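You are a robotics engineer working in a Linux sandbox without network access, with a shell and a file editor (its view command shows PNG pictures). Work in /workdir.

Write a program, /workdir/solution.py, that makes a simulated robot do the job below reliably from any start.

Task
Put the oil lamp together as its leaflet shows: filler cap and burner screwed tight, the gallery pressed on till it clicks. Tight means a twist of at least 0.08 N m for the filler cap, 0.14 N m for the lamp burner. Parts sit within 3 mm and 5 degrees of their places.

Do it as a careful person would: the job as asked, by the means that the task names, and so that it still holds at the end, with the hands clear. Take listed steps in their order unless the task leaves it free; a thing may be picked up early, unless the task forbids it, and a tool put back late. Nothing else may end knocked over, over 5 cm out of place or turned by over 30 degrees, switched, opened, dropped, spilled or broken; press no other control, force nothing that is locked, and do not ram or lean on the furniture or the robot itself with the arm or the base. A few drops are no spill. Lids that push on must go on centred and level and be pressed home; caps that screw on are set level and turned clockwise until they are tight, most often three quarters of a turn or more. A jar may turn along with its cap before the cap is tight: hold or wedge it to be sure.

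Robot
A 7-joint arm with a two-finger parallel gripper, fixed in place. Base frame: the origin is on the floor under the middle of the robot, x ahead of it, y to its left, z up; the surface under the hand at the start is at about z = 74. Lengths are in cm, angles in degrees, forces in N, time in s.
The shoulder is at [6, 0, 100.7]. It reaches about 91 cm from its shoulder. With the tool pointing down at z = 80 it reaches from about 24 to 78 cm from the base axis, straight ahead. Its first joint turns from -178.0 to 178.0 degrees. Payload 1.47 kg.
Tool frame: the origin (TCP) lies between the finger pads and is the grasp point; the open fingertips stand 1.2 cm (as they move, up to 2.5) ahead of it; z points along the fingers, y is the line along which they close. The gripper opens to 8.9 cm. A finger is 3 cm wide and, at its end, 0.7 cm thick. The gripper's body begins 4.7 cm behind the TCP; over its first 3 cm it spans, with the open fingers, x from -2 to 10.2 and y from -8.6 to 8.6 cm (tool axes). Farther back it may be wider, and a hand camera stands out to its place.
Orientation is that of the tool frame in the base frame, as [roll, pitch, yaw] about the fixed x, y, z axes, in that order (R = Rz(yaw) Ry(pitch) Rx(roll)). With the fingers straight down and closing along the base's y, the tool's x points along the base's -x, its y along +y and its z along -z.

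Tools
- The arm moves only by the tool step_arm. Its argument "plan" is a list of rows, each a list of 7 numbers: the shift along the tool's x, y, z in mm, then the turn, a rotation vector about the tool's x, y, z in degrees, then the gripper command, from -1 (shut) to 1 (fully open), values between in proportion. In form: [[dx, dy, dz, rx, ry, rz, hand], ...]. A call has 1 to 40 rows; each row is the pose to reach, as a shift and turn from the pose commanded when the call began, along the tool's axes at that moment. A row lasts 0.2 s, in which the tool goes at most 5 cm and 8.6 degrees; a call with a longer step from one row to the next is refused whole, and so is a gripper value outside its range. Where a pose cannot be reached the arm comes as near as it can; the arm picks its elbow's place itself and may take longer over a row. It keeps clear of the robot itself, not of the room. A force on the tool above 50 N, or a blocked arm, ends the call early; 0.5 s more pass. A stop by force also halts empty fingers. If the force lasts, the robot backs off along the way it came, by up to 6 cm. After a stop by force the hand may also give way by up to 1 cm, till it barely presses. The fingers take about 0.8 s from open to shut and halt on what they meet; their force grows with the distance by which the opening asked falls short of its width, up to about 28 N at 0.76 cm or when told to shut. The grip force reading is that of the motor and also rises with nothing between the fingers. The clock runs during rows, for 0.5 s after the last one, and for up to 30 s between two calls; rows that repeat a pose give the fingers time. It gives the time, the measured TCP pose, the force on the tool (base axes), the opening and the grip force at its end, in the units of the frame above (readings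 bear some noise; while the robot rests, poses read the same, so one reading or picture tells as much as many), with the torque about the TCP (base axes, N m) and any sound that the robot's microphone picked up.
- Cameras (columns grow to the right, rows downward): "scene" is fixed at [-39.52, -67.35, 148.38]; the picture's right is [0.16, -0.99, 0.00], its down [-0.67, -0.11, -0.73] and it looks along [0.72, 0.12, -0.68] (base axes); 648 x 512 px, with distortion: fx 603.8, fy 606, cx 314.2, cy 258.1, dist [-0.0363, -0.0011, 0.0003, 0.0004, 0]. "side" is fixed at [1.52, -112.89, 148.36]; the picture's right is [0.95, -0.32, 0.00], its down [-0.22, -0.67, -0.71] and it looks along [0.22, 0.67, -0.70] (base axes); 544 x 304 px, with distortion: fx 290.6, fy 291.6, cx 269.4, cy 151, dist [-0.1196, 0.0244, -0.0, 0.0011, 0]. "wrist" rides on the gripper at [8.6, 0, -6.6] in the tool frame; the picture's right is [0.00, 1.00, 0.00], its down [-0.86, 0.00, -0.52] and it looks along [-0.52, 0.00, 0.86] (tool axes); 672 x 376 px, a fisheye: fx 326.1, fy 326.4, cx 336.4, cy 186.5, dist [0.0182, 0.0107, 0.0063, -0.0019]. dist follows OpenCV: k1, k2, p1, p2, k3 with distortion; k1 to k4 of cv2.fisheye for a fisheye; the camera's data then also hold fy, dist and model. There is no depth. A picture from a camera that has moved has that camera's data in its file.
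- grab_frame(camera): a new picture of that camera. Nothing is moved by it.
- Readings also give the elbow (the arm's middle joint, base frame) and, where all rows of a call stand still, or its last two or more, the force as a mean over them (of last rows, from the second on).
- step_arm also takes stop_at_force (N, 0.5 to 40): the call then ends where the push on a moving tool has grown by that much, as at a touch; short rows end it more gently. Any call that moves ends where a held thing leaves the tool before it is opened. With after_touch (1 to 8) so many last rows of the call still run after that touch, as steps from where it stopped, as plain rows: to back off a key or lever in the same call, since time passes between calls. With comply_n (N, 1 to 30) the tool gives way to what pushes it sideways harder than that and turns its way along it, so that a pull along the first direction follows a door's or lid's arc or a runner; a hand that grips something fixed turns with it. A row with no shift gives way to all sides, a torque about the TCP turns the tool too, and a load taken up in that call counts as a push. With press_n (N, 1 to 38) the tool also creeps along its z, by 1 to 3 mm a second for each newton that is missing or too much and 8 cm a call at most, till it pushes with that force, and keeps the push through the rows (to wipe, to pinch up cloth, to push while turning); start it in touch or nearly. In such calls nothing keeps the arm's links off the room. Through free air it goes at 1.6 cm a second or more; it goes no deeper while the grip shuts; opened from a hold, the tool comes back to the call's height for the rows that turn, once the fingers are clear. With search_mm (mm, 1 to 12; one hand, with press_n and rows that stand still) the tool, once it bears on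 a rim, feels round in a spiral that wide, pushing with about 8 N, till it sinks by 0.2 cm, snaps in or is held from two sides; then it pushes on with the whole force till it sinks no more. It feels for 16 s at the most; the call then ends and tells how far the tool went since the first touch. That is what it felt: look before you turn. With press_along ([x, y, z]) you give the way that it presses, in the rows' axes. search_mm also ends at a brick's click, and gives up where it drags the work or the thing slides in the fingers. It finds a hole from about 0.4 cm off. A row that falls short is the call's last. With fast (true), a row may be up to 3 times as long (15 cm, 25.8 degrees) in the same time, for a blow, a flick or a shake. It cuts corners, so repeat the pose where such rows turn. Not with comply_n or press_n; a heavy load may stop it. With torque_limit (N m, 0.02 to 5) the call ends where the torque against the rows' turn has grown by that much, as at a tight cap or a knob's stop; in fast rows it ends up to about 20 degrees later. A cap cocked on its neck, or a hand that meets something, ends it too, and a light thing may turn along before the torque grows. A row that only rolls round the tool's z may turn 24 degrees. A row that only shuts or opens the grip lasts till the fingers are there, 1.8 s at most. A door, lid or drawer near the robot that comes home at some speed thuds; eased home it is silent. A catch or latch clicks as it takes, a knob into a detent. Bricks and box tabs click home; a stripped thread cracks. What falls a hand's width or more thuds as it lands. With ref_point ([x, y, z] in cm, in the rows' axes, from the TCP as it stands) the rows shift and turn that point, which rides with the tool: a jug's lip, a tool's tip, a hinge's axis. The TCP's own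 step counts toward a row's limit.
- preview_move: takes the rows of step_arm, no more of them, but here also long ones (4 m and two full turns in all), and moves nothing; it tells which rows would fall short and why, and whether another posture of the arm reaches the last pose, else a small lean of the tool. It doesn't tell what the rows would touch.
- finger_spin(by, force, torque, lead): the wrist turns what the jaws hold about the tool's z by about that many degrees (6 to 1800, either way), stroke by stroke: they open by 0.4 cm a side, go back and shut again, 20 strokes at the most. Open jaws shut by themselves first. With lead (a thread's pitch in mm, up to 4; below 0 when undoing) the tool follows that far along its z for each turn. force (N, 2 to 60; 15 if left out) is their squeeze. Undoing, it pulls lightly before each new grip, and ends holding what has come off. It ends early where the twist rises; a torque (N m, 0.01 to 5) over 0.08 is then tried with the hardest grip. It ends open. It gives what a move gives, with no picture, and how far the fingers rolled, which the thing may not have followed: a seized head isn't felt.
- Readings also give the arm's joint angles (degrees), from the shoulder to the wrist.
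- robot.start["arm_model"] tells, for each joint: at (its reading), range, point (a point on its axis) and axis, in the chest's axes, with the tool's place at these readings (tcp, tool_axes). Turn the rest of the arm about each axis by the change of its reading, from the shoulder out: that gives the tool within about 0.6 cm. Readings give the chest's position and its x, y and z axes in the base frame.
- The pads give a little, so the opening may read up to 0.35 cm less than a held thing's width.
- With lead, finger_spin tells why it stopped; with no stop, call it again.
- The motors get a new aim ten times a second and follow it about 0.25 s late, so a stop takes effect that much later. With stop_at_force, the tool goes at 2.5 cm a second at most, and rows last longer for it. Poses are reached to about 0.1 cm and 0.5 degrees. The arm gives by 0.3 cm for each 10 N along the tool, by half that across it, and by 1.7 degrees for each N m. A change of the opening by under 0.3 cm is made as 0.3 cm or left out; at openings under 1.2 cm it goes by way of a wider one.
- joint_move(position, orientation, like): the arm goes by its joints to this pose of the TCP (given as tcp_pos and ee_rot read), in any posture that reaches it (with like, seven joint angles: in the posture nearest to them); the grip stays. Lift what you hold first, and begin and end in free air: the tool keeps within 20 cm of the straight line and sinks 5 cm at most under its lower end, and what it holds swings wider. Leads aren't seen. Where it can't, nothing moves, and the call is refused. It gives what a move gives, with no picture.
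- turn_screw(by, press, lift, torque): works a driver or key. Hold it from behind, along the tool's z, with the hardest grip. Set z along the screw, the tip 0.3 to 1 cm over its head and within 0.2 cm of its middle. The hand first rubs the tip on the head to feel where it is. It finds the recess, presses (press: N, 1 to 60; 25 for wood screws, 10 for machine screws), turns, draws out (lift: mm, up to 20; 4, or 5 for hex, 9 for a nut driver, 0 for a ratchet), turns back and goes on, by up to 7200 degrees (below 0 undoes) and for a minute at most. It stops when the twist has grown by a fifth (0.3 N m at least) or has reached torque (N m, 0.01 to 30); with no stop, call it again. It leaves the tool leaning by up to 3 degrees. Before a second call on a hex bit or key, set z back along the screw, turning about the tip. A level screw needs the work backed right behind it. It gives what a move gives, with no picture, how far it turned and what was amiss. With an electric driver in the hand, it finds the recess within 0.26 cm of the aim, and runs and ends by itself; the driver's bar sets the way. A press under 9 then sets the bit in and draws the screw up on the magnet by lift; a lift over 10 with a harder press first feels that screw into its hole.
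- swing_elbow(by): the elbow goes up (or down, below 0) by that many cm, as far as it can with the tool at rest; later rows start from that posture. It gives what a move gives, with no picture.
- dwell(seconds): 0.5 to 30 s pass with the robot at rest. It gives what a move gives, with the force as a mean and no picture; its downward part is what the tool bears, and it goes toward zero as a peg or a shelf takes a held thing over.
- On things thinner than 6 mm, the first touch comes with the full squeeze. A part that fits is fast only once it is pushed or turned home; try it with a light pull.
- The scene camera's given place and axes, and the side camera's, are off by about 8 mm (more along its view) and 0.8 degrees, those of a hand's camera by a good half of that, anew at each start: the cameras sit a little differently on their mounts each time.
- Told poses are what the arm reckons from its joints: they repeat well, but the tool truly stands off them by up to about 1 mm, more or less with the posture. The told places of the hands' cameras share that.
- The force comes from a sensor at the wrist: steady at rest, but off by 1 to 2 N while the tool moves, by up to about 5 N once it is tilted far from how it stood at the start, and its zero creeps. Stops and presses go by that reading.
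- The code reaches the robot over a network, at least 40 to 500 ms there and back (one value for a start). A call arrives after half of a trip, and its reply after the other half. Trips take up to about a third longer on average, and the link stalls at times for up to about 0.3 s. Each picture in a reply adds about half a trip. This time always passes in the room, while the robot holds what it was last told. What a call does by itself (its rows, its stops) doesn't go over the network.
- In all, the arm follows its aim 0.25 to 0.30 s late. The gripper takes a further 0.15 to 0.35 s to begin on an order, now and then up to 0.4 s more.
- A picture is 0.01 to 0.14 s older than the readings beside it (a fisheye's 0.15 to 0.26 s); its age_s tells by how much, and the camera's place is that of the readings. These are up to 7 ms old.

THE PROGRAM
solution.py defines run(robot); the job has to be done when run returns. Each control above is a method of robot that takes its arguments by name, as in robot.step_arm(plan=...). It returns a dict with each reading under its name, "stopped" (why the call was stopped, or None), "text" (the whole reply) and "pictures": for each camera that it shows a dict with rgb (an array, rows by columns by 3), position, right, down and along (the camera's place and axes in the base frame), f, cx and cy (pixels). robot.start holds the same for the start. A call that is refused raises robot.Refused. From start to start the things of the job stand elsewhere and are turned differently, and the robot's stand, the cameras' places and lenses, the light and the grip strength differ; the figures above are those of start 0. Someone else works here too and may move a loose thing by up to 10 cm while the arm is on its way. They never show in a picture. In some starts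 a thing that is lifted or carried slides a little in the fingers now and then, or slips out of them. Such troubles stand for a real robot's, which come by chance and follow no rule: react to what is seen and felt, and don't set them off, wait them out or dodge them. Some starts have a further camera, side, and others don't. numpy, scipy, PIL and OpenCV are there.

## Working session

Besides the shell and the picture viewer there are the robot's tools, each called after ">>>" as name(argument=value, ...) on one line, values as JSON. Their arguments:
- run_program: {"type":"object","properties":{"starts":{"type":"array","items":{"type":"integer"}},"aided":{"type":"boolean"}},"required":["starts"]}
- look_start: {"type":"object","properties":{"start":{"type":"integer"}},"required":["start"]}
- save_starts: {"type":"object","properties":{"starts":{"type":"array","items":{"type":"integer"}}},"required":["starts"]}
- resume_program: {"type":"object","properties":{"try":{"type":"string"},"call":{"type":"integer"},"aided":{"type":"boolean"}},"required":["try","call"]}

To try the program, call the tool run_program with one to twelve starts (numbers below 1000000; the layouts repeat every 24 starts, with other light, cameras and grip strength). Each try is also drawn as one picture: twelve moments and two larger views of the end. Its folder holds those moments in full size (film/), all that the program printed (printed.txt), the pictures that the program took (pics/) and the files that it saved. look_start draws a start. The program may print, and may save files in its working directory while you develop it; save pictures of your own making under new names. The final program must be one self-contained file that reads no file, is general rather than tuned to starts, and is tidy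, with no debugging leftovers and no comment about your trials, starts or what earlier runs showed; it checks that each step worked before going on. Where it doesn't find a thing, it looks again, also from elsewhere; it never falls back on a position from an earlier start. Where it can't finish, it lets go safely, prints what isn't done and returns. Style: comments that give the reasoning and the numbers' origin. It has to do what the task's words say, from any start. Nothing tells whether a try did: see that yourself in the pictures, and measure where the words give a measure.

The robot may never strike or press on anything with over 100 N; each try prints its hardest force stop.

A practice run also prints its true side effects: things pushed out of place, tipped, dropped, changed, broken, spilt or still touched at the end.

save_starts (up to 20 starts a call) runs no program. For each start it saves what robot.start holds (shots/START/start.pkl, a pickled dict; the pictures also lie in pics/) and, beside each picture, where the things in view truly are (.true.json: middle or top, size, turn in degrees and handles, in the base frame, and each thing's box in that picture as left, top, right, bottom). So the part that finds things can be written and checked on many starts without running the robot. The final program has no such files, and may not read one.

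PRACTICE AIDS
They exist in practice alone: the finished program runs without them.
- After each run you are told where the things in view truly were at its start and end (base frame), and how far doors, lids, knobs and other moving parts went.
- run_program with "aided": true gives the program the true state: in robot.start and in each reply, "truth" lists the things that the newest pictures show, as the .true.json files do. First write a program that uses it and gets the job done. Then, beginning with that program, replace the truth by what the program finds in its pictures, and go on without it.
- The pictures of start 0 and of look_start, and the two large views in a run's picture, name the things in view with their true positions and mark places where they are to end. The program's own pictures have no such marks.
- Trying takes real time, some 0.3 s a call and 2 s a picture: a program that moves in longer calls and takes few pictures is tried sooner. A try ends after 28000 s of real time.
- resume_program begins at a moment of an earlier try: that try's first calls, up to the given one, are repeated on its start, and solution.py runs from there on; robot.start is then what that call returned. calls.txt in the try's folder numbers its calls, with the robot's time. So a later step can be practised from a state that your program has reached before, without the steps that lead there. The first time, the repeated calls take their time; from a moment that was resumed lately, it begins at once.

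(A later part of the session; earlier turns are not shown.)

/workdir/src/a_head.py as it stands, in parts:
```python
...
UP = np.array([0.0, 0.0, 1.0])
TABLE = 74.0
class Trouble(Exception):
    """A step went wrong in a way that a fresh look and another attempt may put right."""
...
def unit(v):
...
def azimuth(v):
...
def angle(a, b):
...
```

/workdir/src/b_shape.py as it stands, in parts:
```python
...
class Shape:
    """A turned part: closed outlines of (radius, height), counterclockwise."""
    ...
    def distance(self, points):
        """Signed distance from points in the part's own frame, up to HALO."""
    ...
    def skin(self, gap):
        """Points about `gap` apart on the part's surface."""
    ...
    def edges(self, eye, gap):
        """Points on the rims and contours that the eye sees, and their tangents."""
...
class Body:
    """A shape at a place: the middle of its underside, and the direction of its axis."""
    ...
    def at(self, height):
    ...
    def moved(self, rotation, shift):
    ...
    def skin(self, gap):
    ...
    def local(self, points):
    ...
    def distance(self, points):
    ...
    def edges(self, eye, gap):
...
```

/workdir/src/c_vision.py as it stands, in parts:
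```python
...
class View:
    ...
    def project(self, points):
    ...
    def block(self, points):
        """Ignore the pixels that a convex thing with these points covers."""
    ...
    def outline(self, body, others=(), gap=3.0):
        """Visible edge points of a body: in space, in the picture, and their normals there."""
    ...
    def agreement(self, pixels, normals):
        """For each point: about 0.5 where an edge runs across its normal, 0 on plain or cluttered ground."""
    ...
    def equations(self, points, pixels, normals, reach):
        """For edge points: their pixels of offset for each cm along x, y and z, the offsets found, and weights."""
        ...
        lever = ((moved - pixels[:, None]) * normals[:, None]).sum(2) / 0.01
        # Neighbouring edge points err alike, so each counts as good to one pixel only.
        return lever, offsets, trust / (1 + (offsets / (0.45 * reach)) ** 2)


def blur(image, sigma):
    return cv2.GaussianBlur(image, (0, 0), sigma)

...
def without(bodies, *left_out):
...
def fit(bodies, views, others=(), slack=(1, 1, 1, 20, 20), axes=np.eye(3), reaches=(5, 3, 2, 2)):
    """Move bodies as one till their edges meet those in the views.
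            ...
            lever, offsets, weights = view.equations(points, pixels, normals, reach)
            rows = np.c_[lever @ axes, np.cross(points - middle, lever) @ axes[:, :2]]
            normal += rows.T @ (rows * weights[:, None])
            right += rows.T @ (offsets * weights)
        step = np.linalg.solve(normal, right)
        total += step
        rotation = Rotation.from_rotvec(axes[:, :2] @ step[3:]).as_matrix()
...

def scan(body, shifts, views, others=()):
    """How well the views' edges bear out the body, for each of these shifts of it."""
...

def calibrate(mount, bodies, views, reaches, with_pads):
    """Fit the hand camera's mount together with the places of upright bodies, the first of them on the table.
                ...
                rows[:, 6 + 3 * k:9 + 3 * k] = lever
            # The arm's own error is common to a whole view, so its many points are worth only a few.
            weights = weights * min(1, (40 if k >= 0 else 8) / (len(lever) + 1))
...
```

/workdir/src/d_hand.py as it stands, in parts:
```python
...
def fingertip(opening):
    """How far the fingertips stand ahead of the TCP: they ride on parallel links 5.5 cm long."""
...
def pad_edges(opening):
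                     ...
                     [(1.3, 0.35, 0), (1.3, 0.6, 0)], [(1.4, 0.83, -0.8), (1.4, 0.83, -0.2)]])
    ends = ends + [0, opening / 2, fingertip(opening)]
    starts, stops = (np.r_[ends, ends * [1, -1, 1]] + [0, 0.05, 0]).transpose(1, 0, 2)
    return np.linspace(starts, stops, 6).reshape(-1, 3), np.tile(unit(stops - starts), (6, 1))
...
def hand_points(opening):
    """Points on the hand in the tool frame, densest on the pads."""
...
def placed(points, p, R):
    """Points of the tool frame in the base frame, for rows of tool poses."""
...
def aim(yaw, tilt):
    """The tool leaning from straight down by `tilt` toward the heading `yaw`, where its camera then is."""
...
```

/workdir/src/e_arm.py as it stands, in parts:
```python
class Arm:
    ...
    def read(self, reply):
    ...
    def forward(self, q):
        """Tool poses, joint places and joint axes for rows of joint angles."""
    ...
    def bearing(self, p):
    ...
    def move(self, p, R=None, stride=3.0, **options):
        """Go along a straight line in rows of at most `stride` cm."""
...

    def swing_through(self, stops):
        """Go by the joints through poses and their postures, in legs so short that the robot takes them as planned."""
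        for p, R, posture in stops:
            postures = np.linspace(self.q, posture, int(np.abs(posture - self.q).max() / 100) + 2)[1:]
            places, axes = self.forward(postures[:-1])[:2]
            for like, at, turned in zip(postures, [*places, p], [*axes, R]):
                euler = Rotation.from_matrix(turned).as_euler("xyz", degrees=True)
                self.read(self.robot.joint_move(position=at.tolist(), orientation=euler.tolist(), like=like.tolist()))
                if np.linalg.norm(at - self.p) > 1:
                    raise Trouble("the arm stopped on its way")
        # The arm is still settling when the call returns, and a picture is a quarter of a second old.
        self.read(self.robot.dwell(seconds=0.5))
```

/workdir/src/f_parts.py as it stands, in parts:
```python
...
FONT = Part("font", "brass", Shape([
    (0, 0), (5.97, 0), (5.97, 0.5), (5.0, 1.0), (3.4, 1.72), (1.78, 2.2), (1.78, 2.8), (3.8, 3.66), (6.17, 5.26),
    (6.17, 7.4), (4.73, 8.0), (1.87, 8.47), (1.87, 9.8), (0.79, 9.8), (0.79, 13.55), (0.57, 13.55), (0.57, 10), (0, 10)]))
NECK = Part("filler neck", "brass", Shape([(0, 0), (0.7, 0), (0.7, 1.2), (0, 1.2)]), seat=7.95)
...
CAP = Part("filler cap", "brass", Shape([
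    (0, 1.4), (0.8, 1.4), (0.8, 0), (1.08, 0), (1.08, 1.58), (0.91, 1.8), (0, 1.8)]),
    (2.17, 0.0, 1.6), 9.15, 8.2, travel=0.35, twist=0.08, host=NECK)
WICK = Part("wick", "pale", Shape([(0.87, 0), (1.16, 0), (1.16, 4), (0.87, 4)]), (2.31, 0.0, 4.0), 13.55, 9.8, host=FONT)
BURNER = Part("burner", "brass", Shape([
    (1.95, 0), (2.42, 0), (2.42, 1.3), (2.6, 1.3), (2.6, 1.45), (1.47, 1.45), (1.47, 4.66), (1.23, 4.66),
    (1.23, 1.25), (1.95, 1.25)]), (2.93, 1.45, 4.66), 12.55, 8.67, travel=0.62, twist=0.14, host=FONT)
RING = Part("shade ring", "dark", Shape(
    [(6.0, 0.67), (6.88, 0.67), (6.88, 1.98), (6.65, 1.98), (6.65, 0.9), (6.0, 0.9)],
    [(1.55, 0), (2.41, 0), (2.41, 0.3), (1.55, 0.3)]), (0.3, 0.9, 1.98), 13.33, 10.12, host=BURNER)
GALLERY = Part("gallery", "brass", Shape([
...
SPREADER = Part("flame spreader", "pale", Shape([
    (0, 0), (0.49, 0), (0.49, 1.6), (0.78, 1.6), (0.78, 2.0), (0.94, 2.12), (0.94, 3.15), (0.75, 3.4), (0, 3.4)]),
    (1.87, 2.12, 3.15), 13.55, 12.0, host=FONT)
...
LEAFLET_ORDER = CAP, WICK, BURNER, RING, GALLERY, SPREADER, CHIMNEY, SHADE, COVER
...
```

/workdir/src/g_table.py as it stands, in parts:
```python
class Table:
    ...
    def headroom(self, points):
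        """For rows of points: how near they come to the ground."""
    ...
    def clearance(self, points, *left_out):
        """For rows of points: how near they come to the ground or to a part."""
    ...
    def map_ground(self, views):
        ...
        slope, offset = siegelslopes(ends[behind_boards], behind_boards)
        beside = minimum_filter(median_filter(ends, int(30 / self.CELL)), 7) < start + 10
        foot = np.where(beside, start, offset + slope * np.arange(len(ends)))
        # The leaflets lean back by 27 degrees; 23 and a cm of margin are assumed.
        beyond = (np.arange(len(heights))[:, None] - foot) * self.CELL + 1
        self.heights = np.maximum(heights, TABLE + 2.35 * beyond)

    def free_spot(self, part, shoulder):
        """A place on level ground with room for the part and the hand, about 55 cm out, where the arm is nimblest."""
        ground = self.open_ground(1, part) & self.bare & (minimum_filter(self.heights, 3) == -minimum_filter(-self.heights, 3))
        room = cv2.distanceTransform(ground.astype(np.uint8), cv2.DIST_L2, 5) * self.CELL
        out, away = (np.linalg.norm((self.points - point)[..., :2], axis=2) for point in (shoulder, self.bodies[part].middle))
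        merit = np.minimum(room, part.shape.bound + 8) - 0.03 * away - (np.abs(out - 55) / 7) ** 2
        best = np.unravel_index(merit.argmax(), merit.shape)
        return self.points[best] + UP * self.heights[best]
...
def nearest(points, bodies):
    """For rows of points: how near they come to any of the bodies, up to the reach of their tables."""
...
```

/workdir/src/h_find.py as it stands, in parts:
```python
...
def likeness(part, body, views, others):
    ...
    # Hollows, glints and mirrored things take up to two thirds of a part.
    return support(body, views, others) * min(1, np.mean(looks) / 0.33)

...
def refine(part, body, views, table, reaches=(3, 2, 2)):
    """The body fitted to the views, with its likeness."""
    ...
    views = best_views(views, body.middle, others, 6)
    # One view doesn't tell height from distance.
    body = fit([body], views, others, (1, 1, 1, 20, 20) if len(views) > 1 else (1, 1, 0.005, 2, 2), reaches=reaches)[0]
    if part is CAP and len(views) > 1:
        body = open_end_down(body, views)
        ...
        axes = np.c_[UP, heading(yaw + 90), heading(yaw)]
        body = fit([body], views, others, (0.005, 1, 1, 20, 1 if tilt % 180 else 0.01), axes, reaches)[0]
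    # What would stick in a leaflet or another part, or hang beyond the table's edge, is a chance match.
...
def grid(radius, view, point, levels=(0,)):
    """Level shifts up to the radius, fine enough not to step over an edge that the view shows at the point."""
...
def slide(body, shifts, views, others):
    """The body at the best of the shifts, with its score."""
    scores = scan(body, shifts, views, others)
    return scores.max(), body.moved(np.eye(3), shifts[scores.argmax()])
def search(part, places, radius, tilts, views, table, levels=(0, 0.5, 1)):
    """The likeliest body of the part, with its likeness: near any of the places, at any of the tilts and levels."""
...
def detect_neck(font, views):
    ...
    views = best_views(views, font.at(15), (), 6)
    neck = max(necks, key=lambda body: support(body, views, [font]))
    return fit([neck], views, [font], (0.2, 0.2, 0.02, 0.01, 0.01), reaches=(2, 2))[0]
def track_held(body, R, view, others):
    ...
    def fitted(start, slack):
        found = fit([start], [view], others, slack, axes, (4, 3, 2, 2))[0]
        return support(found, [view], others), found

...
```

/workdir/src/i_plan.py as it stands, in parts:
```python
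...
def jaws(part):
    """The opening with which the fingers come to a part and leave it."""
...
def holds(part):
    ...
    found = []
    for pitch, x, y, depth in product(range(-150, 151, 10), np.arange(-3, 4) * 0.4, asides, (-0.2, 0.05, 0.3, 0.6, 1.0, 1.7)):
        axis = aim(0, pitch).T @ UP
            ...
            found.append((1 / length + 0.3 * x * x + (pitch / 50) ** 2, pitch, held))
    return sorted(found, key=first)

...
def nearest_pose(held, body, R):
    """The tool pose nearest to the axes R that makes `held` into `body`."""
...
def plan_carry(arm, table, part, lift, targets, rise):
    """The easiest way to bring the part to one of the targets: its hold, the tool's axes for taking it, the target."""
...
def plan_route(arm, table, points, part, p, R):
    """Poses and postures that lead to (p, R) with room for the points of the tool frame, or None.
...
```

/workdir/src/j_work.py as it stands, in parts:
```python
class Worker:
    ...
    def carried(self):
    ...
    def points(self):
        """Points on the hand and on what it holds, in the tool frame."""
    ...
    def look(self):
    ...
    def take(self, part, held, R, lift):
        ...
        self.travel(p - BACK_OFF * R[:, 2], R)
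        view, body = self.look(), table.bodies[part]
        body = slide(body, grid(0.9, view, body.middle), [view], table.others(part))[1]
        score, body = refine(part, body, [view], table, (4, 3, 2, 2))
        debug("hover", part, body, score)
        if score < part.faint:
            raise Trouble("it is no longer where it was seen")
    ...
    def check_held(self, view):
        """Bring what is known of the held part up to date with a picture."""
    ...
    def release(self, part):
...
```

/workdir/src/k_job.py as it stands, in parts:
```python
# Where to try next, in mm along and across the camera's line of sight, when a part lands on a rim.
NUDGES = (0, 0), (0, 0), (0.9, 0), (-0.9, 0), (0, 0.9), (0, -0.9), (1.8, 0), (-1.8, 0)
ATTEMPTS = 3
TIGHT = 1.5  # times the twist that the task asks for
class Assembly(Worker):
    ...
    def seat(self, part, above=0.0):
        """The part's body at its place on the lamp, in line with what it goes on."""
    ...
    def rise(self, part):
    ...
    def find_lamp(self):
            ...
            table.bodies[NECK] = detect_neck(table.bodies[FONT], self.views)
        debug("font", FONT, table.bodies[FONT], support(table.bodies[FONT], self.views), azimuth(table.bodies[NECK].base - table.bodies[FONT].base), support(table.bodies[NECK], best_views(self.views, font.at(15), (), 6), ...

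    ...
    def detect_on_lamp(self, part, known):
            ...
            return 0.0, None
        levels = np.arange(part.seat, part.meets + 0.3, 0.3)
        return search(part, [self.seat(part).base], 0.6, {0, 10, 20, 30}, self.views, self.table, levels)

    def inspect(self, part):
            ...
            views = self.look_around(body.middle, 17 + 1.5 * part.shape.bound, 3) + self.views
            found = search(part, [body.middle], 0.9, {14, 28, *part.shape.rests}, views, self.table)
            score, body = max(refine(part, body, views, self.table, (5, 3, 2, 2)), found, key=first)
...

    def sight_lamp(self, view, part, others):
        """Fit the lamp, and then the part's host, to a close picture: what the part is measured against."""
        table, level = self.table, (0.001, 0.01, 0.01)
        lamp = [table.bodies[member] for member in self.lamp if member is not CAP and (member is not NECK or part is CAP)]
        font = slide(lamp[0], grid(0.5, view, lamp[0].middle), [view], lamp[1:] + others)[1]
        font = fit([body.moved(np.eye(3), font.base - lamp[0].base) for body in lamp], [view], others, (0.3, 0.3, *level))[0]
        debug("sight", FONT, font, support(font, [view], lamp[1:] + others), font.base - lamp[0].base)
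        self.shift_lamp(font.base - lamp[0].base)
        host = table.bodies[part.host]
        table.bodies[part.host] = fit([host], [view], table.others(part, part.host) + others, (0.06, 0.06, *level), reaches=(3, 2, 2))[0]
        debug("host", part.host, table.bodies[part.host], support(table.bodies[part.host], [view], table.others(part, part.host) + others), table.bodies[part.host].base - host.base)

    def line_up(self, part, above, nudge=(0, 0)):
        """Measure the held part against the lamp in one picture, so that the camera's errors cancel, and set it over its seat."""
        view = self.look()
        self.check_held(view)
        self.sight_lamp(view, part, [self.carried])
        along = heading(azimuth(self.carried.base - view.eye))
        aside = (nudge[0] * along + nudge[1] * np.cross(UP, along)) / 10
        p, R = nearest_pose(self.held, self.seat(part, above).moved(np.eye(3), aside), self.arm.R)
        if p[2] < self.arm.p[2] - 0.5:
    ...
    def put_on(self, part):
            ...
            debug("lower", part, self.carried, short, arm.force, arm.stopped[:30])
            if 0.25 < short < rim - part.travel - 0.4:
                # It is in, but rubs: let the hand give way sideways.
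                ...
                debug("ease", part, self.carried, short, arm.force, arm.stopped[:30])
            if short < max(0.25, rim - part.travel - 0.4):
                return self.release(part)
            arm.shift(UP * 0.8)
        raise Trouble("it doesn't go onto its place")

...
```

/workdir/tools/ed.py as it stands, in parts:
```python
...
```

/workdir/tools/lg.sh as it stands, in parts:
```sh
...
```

```bash
cd /workdir; grep -h "jm " runs/026_start22/log.txt | head -1 | cut -c60-300; sed -n '98,104p' runs/026_start22/calls.txt | cut -c1-330; ls runs/026_start22/film; X="detect|host|inch|stroke|press" W=120 tools/lg.sh 026_start7 365 398
```

```text
 [ 60.7  31.   -3.8  98.3 -27.3  69.9  74.6] the arm was blocked (hand on something outside); the commanded pose is now the measured one
98 197.7 s step_arm
99 198.8 s joint_move
100 201.1 s joint_move
101 203.2 s joint_move
102 204.6 s step_arm
103 206.8 s step_arm
104 208.7 s step_arm
00_0s.png
01_16s.png
02_35s.png
03_55s.png
04_98s.png
05_120s.png
06_165s.png
07_198s.png
08_232s.png
09_276s.png
10_326s.png
11_382s.png
370 588s font font e[0.07 -0.03 -0.02] tilt 0/0 yaw 127.0 0.22 128.99 0.01 [0.36 -0.36 -0.71 0. -0.01 -0.]
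370 588s plan shade True -60.00 [7.46 0. 5.75] 60.00
374 621s hover shade e[0.02 0.13 0.02] tilt 0/0 0.34
377 627s grip shade 6.44
379 628s held shade e[0.07 0.11 0.09] tilt 1/0 T[-0.1 0.13 -0.01] 0.35 [-0.07 0.09 0.05] 0.93
384 634s held shade e[0. 0.09 0.05] tilt 0/1 T[-0.07 0.07 0.01] 0.28 [-0. 0.02 -0.] 0.36
384 634s sight font e[-0.43 -0.53 -0.02] tilt 0/0 0.00 [-0.5 -0.5 0.]
387 643s held shade e[-0. 0.08 0.1] tilt 0/1 T[-0.1 0.07 -0.02] 0.33 [-0. -0.01 -0.03] 0.13
387 643s sight font e[-0.97 -1.04 -0.02] tilt 0/0 0.00 [-0.54 -0.51 -0.]
389 646s lower shade e[-0.05 0.07 0.04] tilt 0/0 1.07 [1.1 0.1 -0.6] r4 force on
391 647s held shade e[-0.03 0.14 0.07] tilt 0/0 T[-0.08 0.14 0.] 0.33 [-0.02 -0.01 0.04] 0.15
391 647s sight font e[-1.26 -1.52 -0.02] tilt 0/0 0.00 [-0.3 -0.47 -0.]
393 650s lower shade e[-0.05 0.11 0.12] tilt 0/1 1.35 [1.6 0.8 -1.5] r3 force on
395 651s held shade e[-0.01 0.06 0.09] tilt 0/1 T[-0.09 0.05 -0.03] 0.33 [0. -0.02 0.01] 0.08
395 651s sight font e[-1.6 -1.91 -0.02] tilt 0/0 0.00 [-0.34 -0.4 0.]
398 655s lower shade e[-0.36 -0.12 0.03] tilt 0/8 1.86 [0.8 0.8 -2.5] r3 force on
```

```bash
cd /workdir; export OMP_NUM_THREADS=1; python3 tools/ov.py 026_start7:384:f 026_start0:548:f; python3 - <<'E'
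import cv2,numpy as np
a=cv2.imread('/workdir/v/a.png'); print(a.shape); a=a[:,:1344]
b=cv2.imread('/workdir/runs/026_start22/film/07_198s.png'); c=cv2.imread('/workdir/runs/026_start22/film/08_232s.png'); print(b.shape)
b=np.hstack([cv2.resize(x,(672,int(672*x.shape[0]/x.shape[1]))) for x in (b,c)])
cv2.imwrite('/workdir/v/a.png',np.vstack([a,b]))
E
```

```text
(376, 2016, 3)
(400, 640, 3)
```

View /workdir/v/a.png

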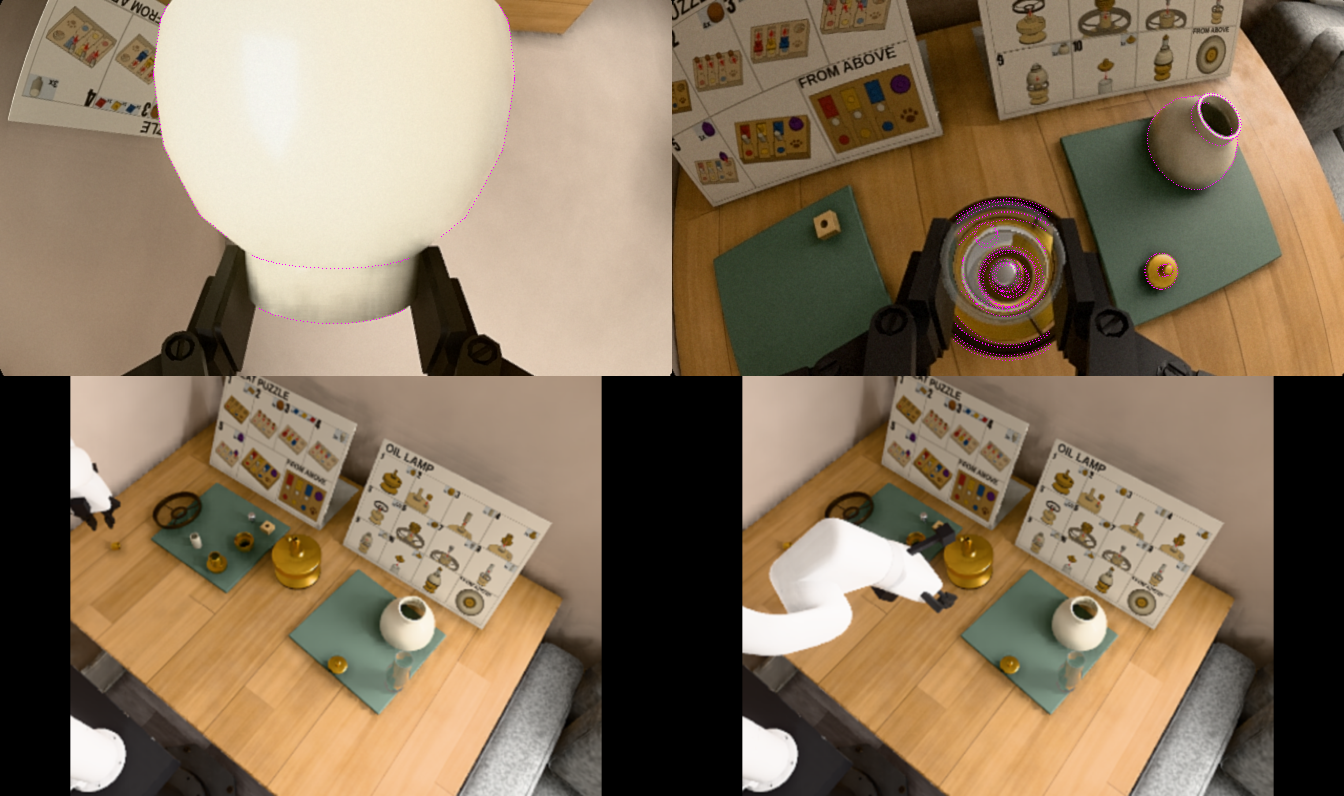

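```bash
cd /workdir; cat > tools/t2.py <<'E'
exec(open('/workdir/tools/ov.py').read())
for run,q in ('026_start22',[60.7,31.,-3.8,98.3,-27.3,69.9,74.6]),('026_start22',[59.2,31.2,-2.1,98.4,-27.,69.7,71.9]),('026_start18',[6.1,28.4,-3.1,106.3,-39.4,76.9,112.2]),('026_start18',[8.4,26.1,-3.2,110.7,-46.8,76.6,123.9]),('026_start18',[5.2,29.,-2.8,105.2,-36.9,77.,108.5]):
    w,s=world(run,60); C=w.table; at,ax,pv,hg=w.arm.forward(np.array(q))
    loc=lambda p:((p-w.arm.shoulder)@C.axes.T).round(1)
    H=C.heights; row=int(20/C.CELL)+25; cols=np.flatnonzero(H[row]<80); 
    print(run,'wall u',loc(C.points[row,cols[-1]]),'tcp',loc(at[0]),'wrist',loc(pv[0,5]),pv[0,5,2].round(),'elbow',loc(pv[0,3]),'hand max u',loc(placed(hand_points(3.5),at[0],ax[0])).max(0)[0])
print(((pv[0]-at[0])@ax[0]).round(1))
E
export OMP_NUM_THREADS=1 OPENBLAS_NUM_THREADS=1; python3 tools/t2.py
```

```text
026_start22 wall u [54.2 45. ] tcp [39.2 34.9] wrist [44.  25.8] 107.0 elbow [17.2  9.3] hand max u 57.0
026_start22 wall u [54.2 45. ] tcp [39.3 34.6] wrist [43.9 26. ] 107.0 elbow [17.1  9.7] hand max u 57.1
026_start18 wall u [44.6 45. ] tcp [25.5 40.4] wrist [37.2 30.9] 105.0 elbow [14.6 11.4] hand max u 50.5
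026_start18 wall u [44.6 45. ] tcp [25.1 40.4] wrist [37.  28.5] 105.0 elbow [14.3 10.3] hand max u 50.4
026_start18 wall u [44.6 45. ] tcp [25.7 40.1] wrist [37.1 31.6] 106.0 elbow [14.6 11.8] hand max u 50.5
[[ -7.   49.9  -2.7]
 [ -7.   49.9  -2.7]
 [  9.9  46.8 -26.4]
 [  9.   41.6 -26.3]
 [  2.4   7.2 -24.7]
 [  2.4   7.2 -24.7]
 [  0.   -0.  -15. ]]
```

```bash
cd /workdir; cat > tools/bias.py <<'E'
exec(open('/workdir/tools/ov.py').read())
KEY={'font':'lamp font','filler cap':'filler cap','wick':'tube wick','burner':'lamp burner','shade ring':'shade ring','gallery':'chimney gallery','flame spreader':'flame spreader','chimney':'lamp chimney','shade':'lamp shade','dust cover':'dust cover'}
from collections import defaultdict
A=defaultdict(list); np.set_printoptions(precision=2)
for run in sorted(sum([glob.glob(f'runs/{a}*/log.pkl') for a in sys.argv[1:]],[])):
    L=getlog(run.split('/')[1]); B=defaultdict(list)
    for s in L['shots']:
        if s['R'][2,2]>-0.93: continue
        E={}
        for tag,name,b,ax in s['marks']:
            if tag in('held','sight','hover','sits','host') and KEY.get(name) in s['truth'] and tag not in E:
                e=(Body(PARTS[name].shape,b,ax).middle-s['truth'][KEY[name]]['centre'])@s['R']
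                if np.abs(e).max()<0.4: E[tag]=e; B[tag].append(e); A[tag].append(e)
                if tag=='held': hn=name
        if 'held' in E and 'host' in E: A['rel '+hn].append(E['held']-E['host'])
        elif 'held' in E and 'sight' in E: A['relf '+hn].append(E['held']-E['sight'])
    print(run.split('/')[1],*[f'{k}{np.mean(v,0)[:2]}' for k,v in sorted(B.items())])
for k,v in sorted(A.items()): print(k,len(v),np.mean(v,0),np.std(v,0))
E
export OMP_NUM_THREADS=1 OPENBLAS_NUM_THREADS=1; python3 tools/bias.py 025 026 | sed 's/  */ /g' | grep -v -E "^[0-9_a-z]+$"
```

```text
025_start1 held[-0.09 0.09] host[-0.06 0.05] hover[-0.07 0.04] sight[-0.04 0.06] sits[-0.06 0.04]
025_start10 held[-0.06 0.01] host[ 0. -0.02] hover[-0.03 -0.01] sight[ 0.01 -0.02] sits[0. 0.02]
025_start3 held[-0.07 0.09] host[-0. 0.08] hover[-0.04 0.09] sight[-0. 0.08] sits[-0.04 0.09]
026_start0 held[-0.09 0.04] host[-0. 0.08] hover[-0.04 0.06] sight[0.01 0.08] sits[-0.06 0.06]
026_start17 held[-0.21 0.05] hover[-0.07 0.09]
026_start22 held[-0.06 0.05]
026_start4 held[-0.04 0.04] host[-0.03 0. ] hover[-0.06 0.01] sight[-0.01 0. ] sits[-0.05 0.03]
026_start7 held[-0.09 0.04] host[-0.01 0.05] hover[-0.03 0.04] sight[-0.01 0.05] sits[-0.04 0.04]
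held 121 [-0.08 0.05 -0.02] [0.07 0.05 0.08]
host 108 [-0.01 0.04 0.02] [0.06 0.05 0.01]
hover 39 [-0.05 0.04 -0.03] [0.04 0.04 0.04]
rel burner 22 [-0.14 -0.01 -0.02] [0.05 0.05 0.04]
rel chimney 2 [-0.12 -0.06 -0.03] [0. 0.04 0.03]
rel flame spreader 6 [-0.06 0.02 -0.01] [0.03 0.04 0.02]
rel gallery 15 [-0. 0.01 0.03] [0.1 0.05 0.09]
rel shade ring 13 [ 0.01 -0.01 -0.13] [0.05 0.08 0.09]
rel wick 13 [-0.11 0.03 -0.02] [0.06 0.04 0.04]
relf filler cap 12 [ 0.06 0.03 -0.09] [0.05 0.05 0.07]
sight 132 [-0.01 0.04 0.03] [0.06 0.05 0.01]
sits 48 [-0.04 0.04 -0. ] [0.06 0.04 0.08]
```

```bash
cd /workdir; cat > tools/low.py <<'E'
import sys,glob,re
from collections import defaultdict
A=defaultdict(list)
for f in sorted(sum([glob.glob(f'/workdir/runs/{a}*/log.txt') for a in sys.argv[1:]],[])):
    c=0;e=''
    for l in open(f):
        w=l.split()
        if len(w)>3 and w[2]=='grip': c=0;e=''
        if len(w)>3 and w[2]=='lower': c+=1; p=w[3]
        if len(w)>3 and w[2]=='ease': e='e'
        if len(w)>3 and w[2]=='sits' and c: A[p].append(f'{c}{e}'); c=0
        if "doesn't go onto" in l: A[p].append('X'); c=0
for k,v in A.items(): print(k,*v)
E
python3 tools/low.py 025 026; export OMP_NUM_THREADS=1; N=440 python3 tools/ov.py 025_start3:224:3.6 025_start3:129:3.2 025_start10:337:3.8
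```

```text
cap 1 1 1 1 1 1
wick 1 2 3 2 1 1
burner 1e 2e 3e 7 1 2
ring 1 1 1 2 1 1
gallery 1 3 1 1 2 1
spreader 1 1 1
chimney 1e 1
shade X
025_start3:224:3.6 cam heading -60 tilt 1
025_start3:129:3.2 cam heading -45 tilt 1
025_start10:337:3.8 cam heading 0 tilt 1
```

View /workdir/v/a.png

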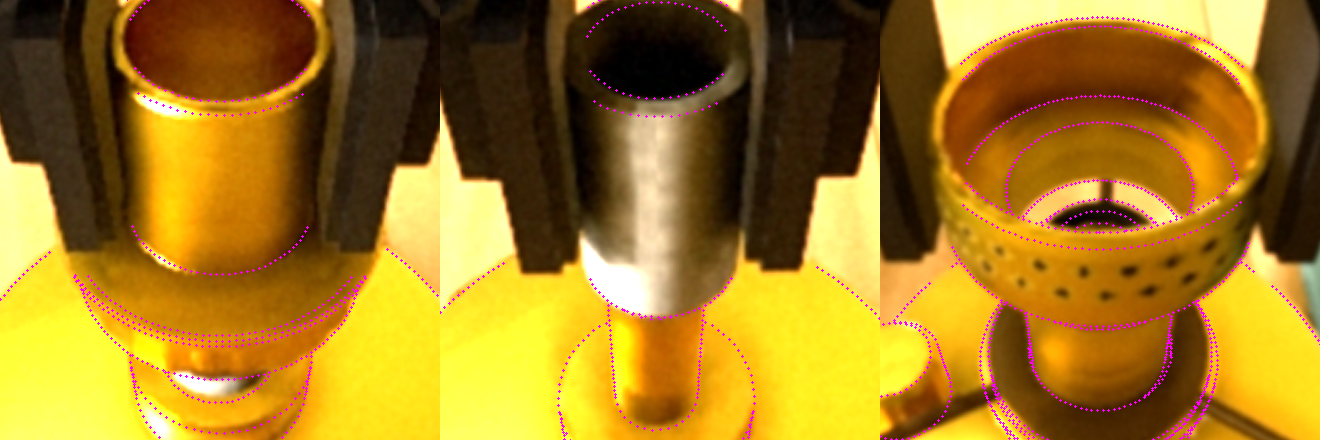

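```bash
cd /workdir; cat > tools/bias2.py <<'E'
exec(open('/workdir/tools/ov.py').read())
KEY={'font':'lamp font','filler cap':'filler cap','wick':'tube wick','burner':'lamp burner','shade ring':'shade ring','gallery':'chimney gallery','flame spreader':'flame spreader'}
from collections import defaultdict
from multiprocessing import Pool
np.set_printoptions(precision=2); _pe=pad_edges; DP=np.zeros(3)
def pad_edges(o):
    p,t=_pe(o); return p+DP,t
def one(a):
    run,d=a; DP[:]=d; L=getlog(run); A=[]
    k=[i for i,s in enumerate(L['shots']) if any(m[0]=='font' for m in s['marks'])][0]
    V=[mkview(s,L['mount']) for s in L['shots'][:k+1]]; f=[m for m in L['shots'][k]['marks'] if m[0]=='font'][0]
    m,_=calibrate(L['mount'],[Body(FONT.shape,f[2])],V,(5,3,2,2),True)
    for s in L['shots']:
        M={t:(n,b,ax) for t,n,b,ax in s['marks'][::-1]}
        if s['R'][2,2]>-0.93 or 'held' not in M or 'sight' not in M or KEY.get(M['held'][0]) not in s['truth'] or 'lamp font' not in s['truth']: continue
        v=mkview(s,m); n=M['held'][0]; h=Body(PARTS[n].shape,*M['held'][1:]); B={k:Body(PARTS[k].shape,*b) for k,b in s['bodies'].items() if k!=n}
        F=Body(FONT.shape,*M['sight'][1:]); lamp=[b.moved(np.eye(3),F.base-B['font'].base) for k,b in B.items() if np.linalg.norm((b.base-F.base)[:2])<1.5]
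        h=fit([h],[v],lamp,(0.2,0.06,0.01,1.5,4),s['R'],(4,3,2,2))[0]; F=fit(lamp,[v],[h],(.3,.3,.001,.01,.01))[0]
        eh,ef=(h.middle-s['truth'][KEY[n]]['centre'])@s['R'],(F.middle-s['truth']['lamp font']['centre'])@s['R']
        if np.abs(eh).max()<0.4: A.append((n,eh,ef))
    return A
runs=[r.split('/')[1] for a in('025','026') for r in glob.glob(f'runs/{a}*/log.pkl')]
for d in eval(sys.argv[1]):
    with Pool(2) as P: A=sum(P.map(one,[(r,d) for r in runs]),[])
    print(d,'held',np.mean([a[1] for a in A],0),'font',np.mean([a[2] for a in A],0)[:2],*[f"{n[:6]}{np.mean([a[1]-a[2] for a in A if a[0]==n],0)[:2]}" for n in list(KEY)[1:]],'sd',np.std([a[1]-a[2] for a in A],0))
E
export OMP_NUM_THREADS=1 OPENBLAS_NUM_THREADS=1; python3 tools/bias2.py "[(0,0,0),(0.1,-0.05,0),(0,-0.05,0.1),(0.1,-0.05,0.1)]" | sed 's/  */ /g'
```

```text
(0, 0, 0) held [-0.07 0.05 -0.02] font [-0. 0.04] filler[0.05 0.03] wick[-0.1 0.03] burner[-0.14 -0.01] shade [-0.01 -0. ] galler[-0.09 0.01] flame [-0.08 -0.01] sd [0.09 0.06 0.08]
(0.1, -0.05, 0) held [ 0. 0.01 -0.02] font [0.05 0. ] filler[0.09 0.02] wick[-0.06 0.03] burner[-0.11 -0. ] shade [-0.02 0.01] galler[-0.07 0.01] flame [-0.06 -0.02] sd [0.08 0.06 0.08]
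(0, -0.05, 0.1) held [-0.02 0.01 -0.01] font [0. 0.01] filler[0.13 0.02] wick[-0.02 0.02] burner[-0.1 -0.02] shade [-0.01 -0.01] galler[-0.03 0.01] flame [-0.02 -0.02] sd [0.09 0.06 0.08]
(0.1, -0.05, 0.1) held [ 0.04 0.03 -0.02] font [0.06 0. ] filler[0.16 0.02] wick[-0.06 0.07] burner[-0.08 0.02] shade [-0.01 0.02] galler[-0.05 0.03] flame [-0.01 -0. ] sd [0.1 0.06 0.08]
```

```bash
cd /workdir; python3 - <<'E'
import sys; sys.path.insert(0,'/workdir/tools')
from ed import *
sub('d_hand.py',"(np.r_[ends, ends * [1, -1, 1]] + [0, 0.05, 0]).transpose(1, 0, 2)","np.r_[ends, ends * [1, -1, 1]].transpose(1, 0, 2)")
sub('d_hand.py',"ends = ends + [0, opening / 2, fingertip(opening)]","ends = ends + [0, opening / 2, fingertip(opening) + 0.08]")
E
cat > tools/shp.py <<'E'
exec(open('/workdir/tools/ov.py').read())
KEY={'font':'lamp font','filler cap':'filler cap','wick':'tube wick','burner':'lamp burner','shade ring':'shade ring','gallery':'chimney gallery','flame spreader':'flame spreader','chimney':'lamp chimney','shade':'lamp shade','dust cover':'dust cover'}
from collections import defaultdict
from multiprocessing import Pool
def one(run):
    L=getlog(run); A=[]
    k=[i for i,s in enumerate(L['shots']) if any(m[0]=='font' for m in s['marks'])][0]
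    V=[mkview(s,L['mount']) for s in L['shots'][:k+1]]; f=[m for m in L['shots'][k]['marks'] if m[0]=='font'][0]
    m,_=calibrate(L['mount'],[Body(FONT.shape,f[2])],V,(5,3,2,2),True)
    for s in L['shots']:
        B={n:Body(PARTS[n].shape,np.array(s['truth'][k]['centre'])-UP*PARTS[n].shape.height/2) for n,k in KEY.items() if k in s['truth'] and s['truth'][k]['tilt']<1}
        near=[n for n,b in B.items() if np.linalg.norm(b.middle-s['pic']['position'])<22+b.shape.bound]
        if near: v=mkview(s,m)
        for n in near:
            b=B[n]; P,px,nr=v.outline(b,without(B.values(),b)); lev,off,w=v.equations(P,px,nr,3.5); l=b.local(P); rz=np.c_[np.hypot(l[:,0],l[:,1]),l[:,2]]
            d=np.linalg.norm(rz[:,None]-b.shape.outline,axis=2); rad=unit(l*[1,1,0])
            if len(P): A.append((n,np.c_[np.where(d.min(1)<0.005,d.argmin(1),-1),(lev*rad).sum(1),lev[:,2],off,w]))
    return A
runs=[r.split('/')[1] for a in sys.argv[1:] for r in glob.glob(f'runs/{a}*/log.pkl')]
with Pool(2) as P: A=sum(P.map(one,runs),[])
for n in KEY:
    D=np.concatenate([a for k,a in A if k==n]+[np.zeros((0,5))]); o=''
    for i,rz in enumerate(PARTS[n].shape.outline):
        d=D[D[:,0]==i]
        if len(d)>100 and d[:,4].mean()>0.15:
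            J=d[:,1:3]; x=np.linalg.solve(J.T@(J*d[:,4:])+np.eye(2)*0.02*(J**2*d[:,4:]).sum(),J.T@(d[:,3]*d[:,4])); o+=f' ({rz[0]},{rz[1]}):{x[0]*100:+.0f},{x[1]*100:+.0f} w{d[:,4].mean()*10:.0f}'
    print(n,o)
E
export OMP_NUM_THREADS=1 OPENBLAS_NUM_THREADS=1; python3 tools/shp.py 025 026
```

```text
font  (5.97,0.0):-1,-1 w8 (5.97,0.5):-0,+2 w7 (1.78,2.2):-1,-1 w7 (3.8,3.66):+1,+1 w5 (6.17,5.26):-2,-2 w6 (6.17,7.4):-2,-1 w6 (1.87,8.47):-0,-2 w6 (1.87,9.8):-2,-2 w4 (0.79,9.8):-1,-1 w5 (0.79,13.55):-1,-1 w5 (0.57,13.55):-0,-1 w6
filler cap  (1.08,0.0):-2,-2 w5 (1.08,1.58):-2,-0 w5 (0.91,1.8):-0,+0 w5
wick  (1.16,0.0):+0,+4 w7 (1.16,4.0):-1,-0 w5 (0.87,4.0):+0,-0 w5
burner  (2.42,0.0):-4,+2 w5 (2.42,1.3):+4,+1 w4 (2.6,1.3):-1,+7 w5 (2.6,1.45):-0,+2 w6 (1.47,1.45):-1,+2 w5 (1.47,4.66):-1,-1 w5 (1.23,4.66):+1,+2 w6 (1.23,1.25):+3,-1 w6 (1.95,1.25):-1,-4 w2
shade ring  (6.0,0.67):-0,+2 w7 (6.88,0.67):-3,-1 w6 (6.88,1.98):-1,-3 w6 (6.65,1.98):+1,+3 w5 (6.65,0.9):+2,-3 w4 (6.0,0.9):-3,-5 w6 (1.55,0.0):-0,+10 w5 (2.41,0.0):-4,+2 w5 (2.41,0.3):+1,+4 w6 (1.55,0.3):-3,+5 w5
gallery  (1.53,0.0):+2,+1 w6 (1.85,0.0):-2,-0 w5 (2.55,1.2):-1,-2 w6 (2.55,2.95):-1,+0 w6 (2.28,2.95):+2,-2 w6 (2.28,1.47):+0,-2 w5 (1.53,1.47):-0,-2 w7
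flame spreader  (0.49,0.0):-1,+1 w5 (0.78,1.6):+0,+1 w5 (0.78,2.0):-1,+3 w2 (0.94,2.12):-0,+1 w4 (0.94,3.15):+1,-0 w7 (0.75,3.4):+1,+1 w5
chimney  (2.18,0.0):-2,+0 w3 (2.18,2.6):+3,+5 w5 (2.62,5.5):-0,+0 w6 (1.82,14.5):+2,+2 w4
shade  (6.49,0.0):+1,+1 w8 (6.47,1.62):-0,-3 w7 (5.98,3.86):-1,-4 w5 (4.81,6.0):-0,-1 w6 (3.25,7.3):+0,+1 w3 (3.25,9.0):+0,-0 w7 (2.89,9.0):-0,+0 w8
dust cover 
```

```bash
cd /workdir; python3 - <<'E'
import sys; sys.path.insert(0,'/workdir/tools')
from ed import *
# shapes
sub('f_parts.py',"(1.08, 0), (1.08, 1.58)","(1.06, 0), (1.06, 1.58)")
sub('f_parts.py',"Shape([(0.87, 0), (1.16, 0), (1.16, 4), (0.87, 4)]), (2.31, 0.0, 4.0)","Shape([(0.87, 0), (1.16, 0), (1.16, 3.97), (0.87, 3.97)]), (2.31, 0.0, 3.97)")
sub('f_parts.py',"(1.95, 0), (2.42, 0), (2.42, 1.3), (2.6, 1.3), (2.6, 1.45), (1.47, 1.45)","(1.95, 0), (2.38, 0), (2.38, 1.33), (2.59, 1.33), (2.59, 1.46), (1.47, 1.46)")
sub('f_parts.py',"(6.0, 0.67), (6.88, 0.67), (6.88, 1.98), (6.65, 1.98), (6.65, 0.9), (6.0, 0.9)","(5.98, 0.67), (6.86, 0.67), (6.86, 1.98), (6.66, 1.98), (6.66, 0.87), (5.98, 0.87)")
sub('f_parts.py',"(1.55, 0), (2.41, 0), (2.41, 0.3), (1.55, 0.3)","(1.54, 0), (2.39, 0), (2.39, 0.33), (1.54, 0.33)")
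# vision
sub('c_vision.py',"""            rows = np.c_[lever @ axes, np.cross(points - middle, lever) @ axes[:, :2]]
""","""            rows = np.c_[lever @ axes, np.cross(points - middle, lever) @ axes[:, :2]]
""")
between('c_vision.py',"        # Neighbouring edge points err alike","def blur","""        # Neighbouring edge points err alike, so all together count as no more than 40 that are good to a pixel.
        return lever, offsets, trust / (1 + (offsets / (0.45 * reach)) ** 2) * min(1, 40 / len(points))


""")
between('c_vision.py',"            # The arm's own error is common","            normal += rows.T @ (rows * weights[:, None])\n            right += rows.T @ (offsets * weights)\n        step = np.linalg.solve(normal, right)\n        mount","""            else:
                # The pads show the same in every view, so they mustn't count anew each time.
                weights = weights / 5
""")
between('c_vision.py',"def scan(","def calibrate(",'''def scan(bodies, shifts, views, others=()):
    """How well the views' edges bear out the bodies, for each of these shifts of them."""
    total, count = np.zeros(len(shifts)), 20
    for view, body in product(views, bodies):
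        gap = 3.0 if len(shifts) == 1 else 2.5 + body.shape.bound
        points, _, normals = view.outline(body, [*others, *without(bodies, body)], gap)
        total += view.agreement(view.project(points + shifts[:, None]), normals).sum(1)
        count += len(points)
    return total / count


def support(bodies, views, others=()):
    return scan(bodies, np.zeros((1, 3)), views, others)[0]


''')
sub('h_find.py',"return support(body, views, others) * min","return support([body], views, others) * min")
sub('h_find.py',"scores = scan(body, shifts","scores = scan([body], shifts")
sub('h_find.py',"key=lambda body: support(body, views, [font])","key=lambda body: support([body], views, [font])")
sub('h_find.py',"return support(found, [view], others), found","return support([found], [view], others), found")
sub('h_find.py',"""    # One view doesn't tell height from distance.
    body = fit([body], views, others, (1, 1, 1, 20, 20) if len(views) > 1 else (1, 1, 0.005, 2, 2), reaches=reaches)[0]
""","""    # One view doesn't tell height from distance, so it only touches up what is known.
    aside, up, swivel = (1, 1, 20) if len(views) > 1 else (0.1, 0.005, 1.5)
    body = fit([body], views, others, (aside, aside, up, swivel, swivel), reaches=reaches)[0]
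""")
sub('h_find.py',"(0.005, 1, 1, 20, 1 if tilt % 180 else 0.01)","(0.005, aside, aside, swivel, 1 if tilt % 180 else 0.01)")
# table
between('g_table.py',"        beside = minimum_filter","    def free_spot","""        # The leaflets lean back by 27 degrees; 23 and a cm of margin are assumed.
        beyond = (np.arange(len(heights))[:, None] - offset - slope * np.arange(len(ends))) * self.CELL + 1
        # Past the table's ends there may be a wall.
        beside = minimum_filter(median_filter(ends, int(30 / self.CELL)), 11) < start + 10
        self.heights = np.maximum(heights, TABLE + np.where(beside, 200, 2.35 * beyond))

""")
between('g_table.py',"        out, away =","        best = np.unravel","""        offsets = (self.points - shoulder) @ self.axes.T
        merit = np.minimum(room, part.shape.bound + 8) - (np.linalg.norm(offsets, axis=2) - 55) ** 2 / 50 - offsets[..., 0] ** 2 / 500
""")
sub('g_table.py','''about 55 cm out, where the arm is nimblest."""''','''about 55 cm out and far from the walls."""''')
# holds
between('i_plan.py',"    for pitch, x, y, depth","    return sorted(found","""    for pitch, x, y, depth in product(range(-150, 151, 10), np.arange(-3, 4) * 0.4, asides, (0, 0.2, 0.4, 0.6, 0.8, 1.1, 1.7)):
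        axis = aim(0, pitch).T @ UP
        held = Body(part.shape, np.array([x, y, tip - depth]) - axis * anchor, axis)
        # The pads touch it along a line, which counts for less where it runs close to their edges.
        across, _, along = held.at(wall).T
        bite = np.mean(np.clip(np.minimum((1.5 - np.abs(across)) / 0.3, (tip - along) / 0.6), 0, 1)) * (high - low)
        if bite > 0.3 and nearest(way_in, [held]) > 0.12:
            # At a pitch below zero the camera is under the hand, where it sees less of the lamp.
            found.append((1.2 / bite + 0.2 * x * x + (pitch / (50 if pitch > 0 else 35)) ** 2, pitch, held))
""")
# hover
between('j_work.py',"        view, body = self.look(), table.bodies[part]","        debug(\"hover\"","""        view, body = self.look(), table.bodies[part]
        shifted = slide(body, grid(0.9, view, body.middle), [view], table.others(part))[1]
        still, moved = (refine(part, start, [view], table, (4, 3, 2, 2)) for start in (body, shifted))
        score, body = moved if moved[0] > 1.25 * still[0] else still
""")
between('e_arm.py',"    def swing_through",None,'''    def swing_through(self, stops):
        """Go by the joints through poses and their postures, in legs so short that the robot takes them as planned."""
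        for p, R, posture in stops:
            postures = np.linspace(self.q, posture, int(np.abs(posture - self.q).max() / 100) + 2)[1:]
            places, axes = self.forward(postures[:-1])[:2]
            for like, at, turned in zip(postures, [*places, p], [*axes, R]):
                euler = Rotation.from_matrix(turned).as_euler("xyz", degrees=True)
                try:
                    self.read(self.robot.joint_move(position=at.tolist(), orientation=euler.tolist(), like=like.tolist()))
                except self.robot.Refused:
                    # The same way, in short straight pieces.
                    for piece in [*zip(*self.forward(np.linspace(self.q, like, 7)[1:-1])[:2]), (at, turned)]:
                        self.move(*piece)
                if np.linalg.norm(at - self.p) > 1:
                    raise Trouble("the arm stopped on its way")
        # The arm is still settling when the call returns, and a picture is a quarter of a second old.
        self.read(self.robot.dwell(seconds=0.5))
''')
between('k_job.py',"    def sight_lamp","    def line_up",'''    def sight_lamp(self, view, part, others):
        """Fit the lamp, and then the part's host, to a close picture, if that shows enough of them."""
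        table, level = self.table, (0.001, 0.01, 0.01)
        lamp = [table.bodies[member] for member in self.lamp if member is not CAP and (member is not NECK or part is CAP)]

        def fitted(shift):
            found = fit([body.moved(np.eye(3), shift) for body in lamp], [view], others, (0.08, 0.08, *level))
            return support(found, [view], others), found[0].base - lamp[0].base

        shifts = grid(0.8, view, lamp[0].middle)
        still, moved = fitted(np.zeros(3)), fitted(shifts[scan(lamp, shifts, [view], others).argmax()])
        score, shift = moved if moved[0] > 1.3 * still[0] else still
        debug("sight", FONT, lamp[0].moved(np.eye(3), shift), score, shift)
        if score > 0.14:
            self.shift_lamp(shift)
            host, others = table.bodies[part.host], table.others(part, part.host) + others
            table.bodies[part.host] = fit([host], [view], others, (0.03, 0.03, *level), reaches=(3, 2, 2))[0]
            debug("host", part.host, table.bodies[part.host], support([table.bodies[part.host]], [view], others), table.bodies[part.host].base - host.base)

''')
sub('k_job.py',"""        self.check_held(view)
        self.sight_lamp""","""        self.check_held(view)
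        if part.shape.clear:
            view.block(self.carried.skin(1.0))
        self.sight_lamp""")
sub('k_job.py',"support(table.bodies[FONT], self.views)","support([table.bodies[FONT]], self.views)")
sub('k_job.py',"support(table.bodies[NECK], best","support([table.bodies[NECK]], best")
sub('k_job.py',"if 0.25 < short < rim - part.travel - 0.4:","if 0.25 < short < rim - part.travel - 0.3:")
sub('k_job.py',"""            if short < max(0.25, rim - part.travel - 0.4):
                return self.release(part)
            arm.shift(UP * 0.8)
""","""            if short < 0.3:
                return self.release(part)
            arm.shift(UP * 0.8)
        arm.shift(UP * (self.rise(part) - part.travel - short), stride=1.0, stop_at_force=8)
""")
between('k_job.py',"NUDGES =","ATTEMPTS","""NUDGES = ((0, 0), (0, 0), (0.8, 0), (-0.8, 0), (0, 0.8), (0, -0.8),
          (1.2, 1.2), (1.2, -1.2), (-1.2, 1.2), (-1.2, -1.2), (2, 0), (-2, 0), (0, 2), (0, -2))
""")
sub('k_job.py',"""        levels = np.arange(part.seat, part.meets + 0.3, 0.3)
        return search(part, [self.seat(part).base], 0.6, {0, 10, 20, 30}, self.views, self.table, levels)
""","""        levels, radius = np.arange(part.seat, part.meets + 0.3, 0.4), 0.6 + 0.25 * part.shape.height
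        return search(part, [self.seat(part).base], radius, {0, 10, 20, 30}, self.views, self.table, levels)
""")
sub('k_job.py',"found = search(part, [body.middle], 0.9,","found = search(part, [body.middle], 1.6,")
E
sed -n '/def calibrate/,/return mount/p' src/c_vision.py | sed -n '8,22p'; grep -h "detect spreader" runs/026_start4/log.txt
cat > tools/t2.py <<'E'
exec(open('/workdir/tools/ov.py').read())
w,s=world('026_start4',350); C=w.table; w.lamp=[FONT,NECK,*LEAFLET_ORDER[:5]]
m=[m for m in s['marks'] if m[0]=='inspect'][0]; b=C.bodies[SPREADER]=Body(SPREADER.shape,*m[2:]); print(b.middle,azimuth(b.axis)-w.arm.bearing(b.middle))
w.arm.p,w.arm.R=s['p'],s['R']; w.arm.q=w.arm.postures(s['p'],s['R'])[0][0]; w.arm.width=jaws(SPREADER)
held,R,t=plan_carry(w.arm,C,SPREADER,4,[w.seat(SPREADER)],w.rise(SPREADER)); print(azimuth(held.axis[[2,0]]*[-1,1]),held.base,angle(R[:,2],-UP))
p,R=nearest_pose(held,b,R); p=p-5*R[:,2]; print(p,w.arm.q.round(),w.arm.postures(p,R),C.clearance(placed(w.points(),p,R)),C.headroom(placed(w.points(),p,R)))
print(plan_route(w.arm,C,w.points(),None,p,R))
E
export OMP_NUM_THREADS=1 OPENBLAS_NUM_THREADS=1; python3 tools/t2.py
```

```text
    for reach in reaches:
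        normal, right = prior.copy(), -prior[:, :9] @ np.r_[mount, 0, 0, bodies[0].base[2] - TABLE]
        for view, k in product(views, range(-with_pads, len(bodies))):
            traced = view.outline(bodies[k], without(bodies, bodies[k])) if k >= 0 else view.trace(*view.pads)
            lever, offsets, weights = view.equations(*traced, reach if k >= 0 else 1.5 * reach)
            rows = np.zeros((len(lever), len(prior)))
            rows[:, :6] = -np.c_[lever @ view.axes.T, np.cross(traced[0] - view.eye, lever) @ view.axes.T]
            if k >= 0:
                rows[:, 6 + 3 * k:9 + 3 * k] = lever
            else:
                # The pads show the same in every view, so they mustn't count anew each time.
                weights = weights / 5
            normal += rows.T @ (rows * weights[:, None])
            right += rows.T @ (offsets * weights)
        step = np.linalg.solve(normal, right)
 47   58s detect spreader e[0.55 1.11 0.03] tilt 78/78 0.24
338  512s detect spreader e[0.07 0.2  0.03] tilt 77/77 0.20
394  591s detect spreader e[0.79 1.23 0.03] tilt 78/77 0.21
[ 60.177 -43.578  75.834] 157.1755928114004
-9.999999999989999 [-0.742  0.     4.495] 66.58567844978799
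[ 56.964 -37.625  79.894] [-39.  55.  -0.  52.  -3.  74. 101.] (array([[ 13.702,  61.968, -39.744, 119.314,  39.791, -37.397,  24.739]]), array([0.822])) 2.1877590740001125 2.1877590740001125
None
```

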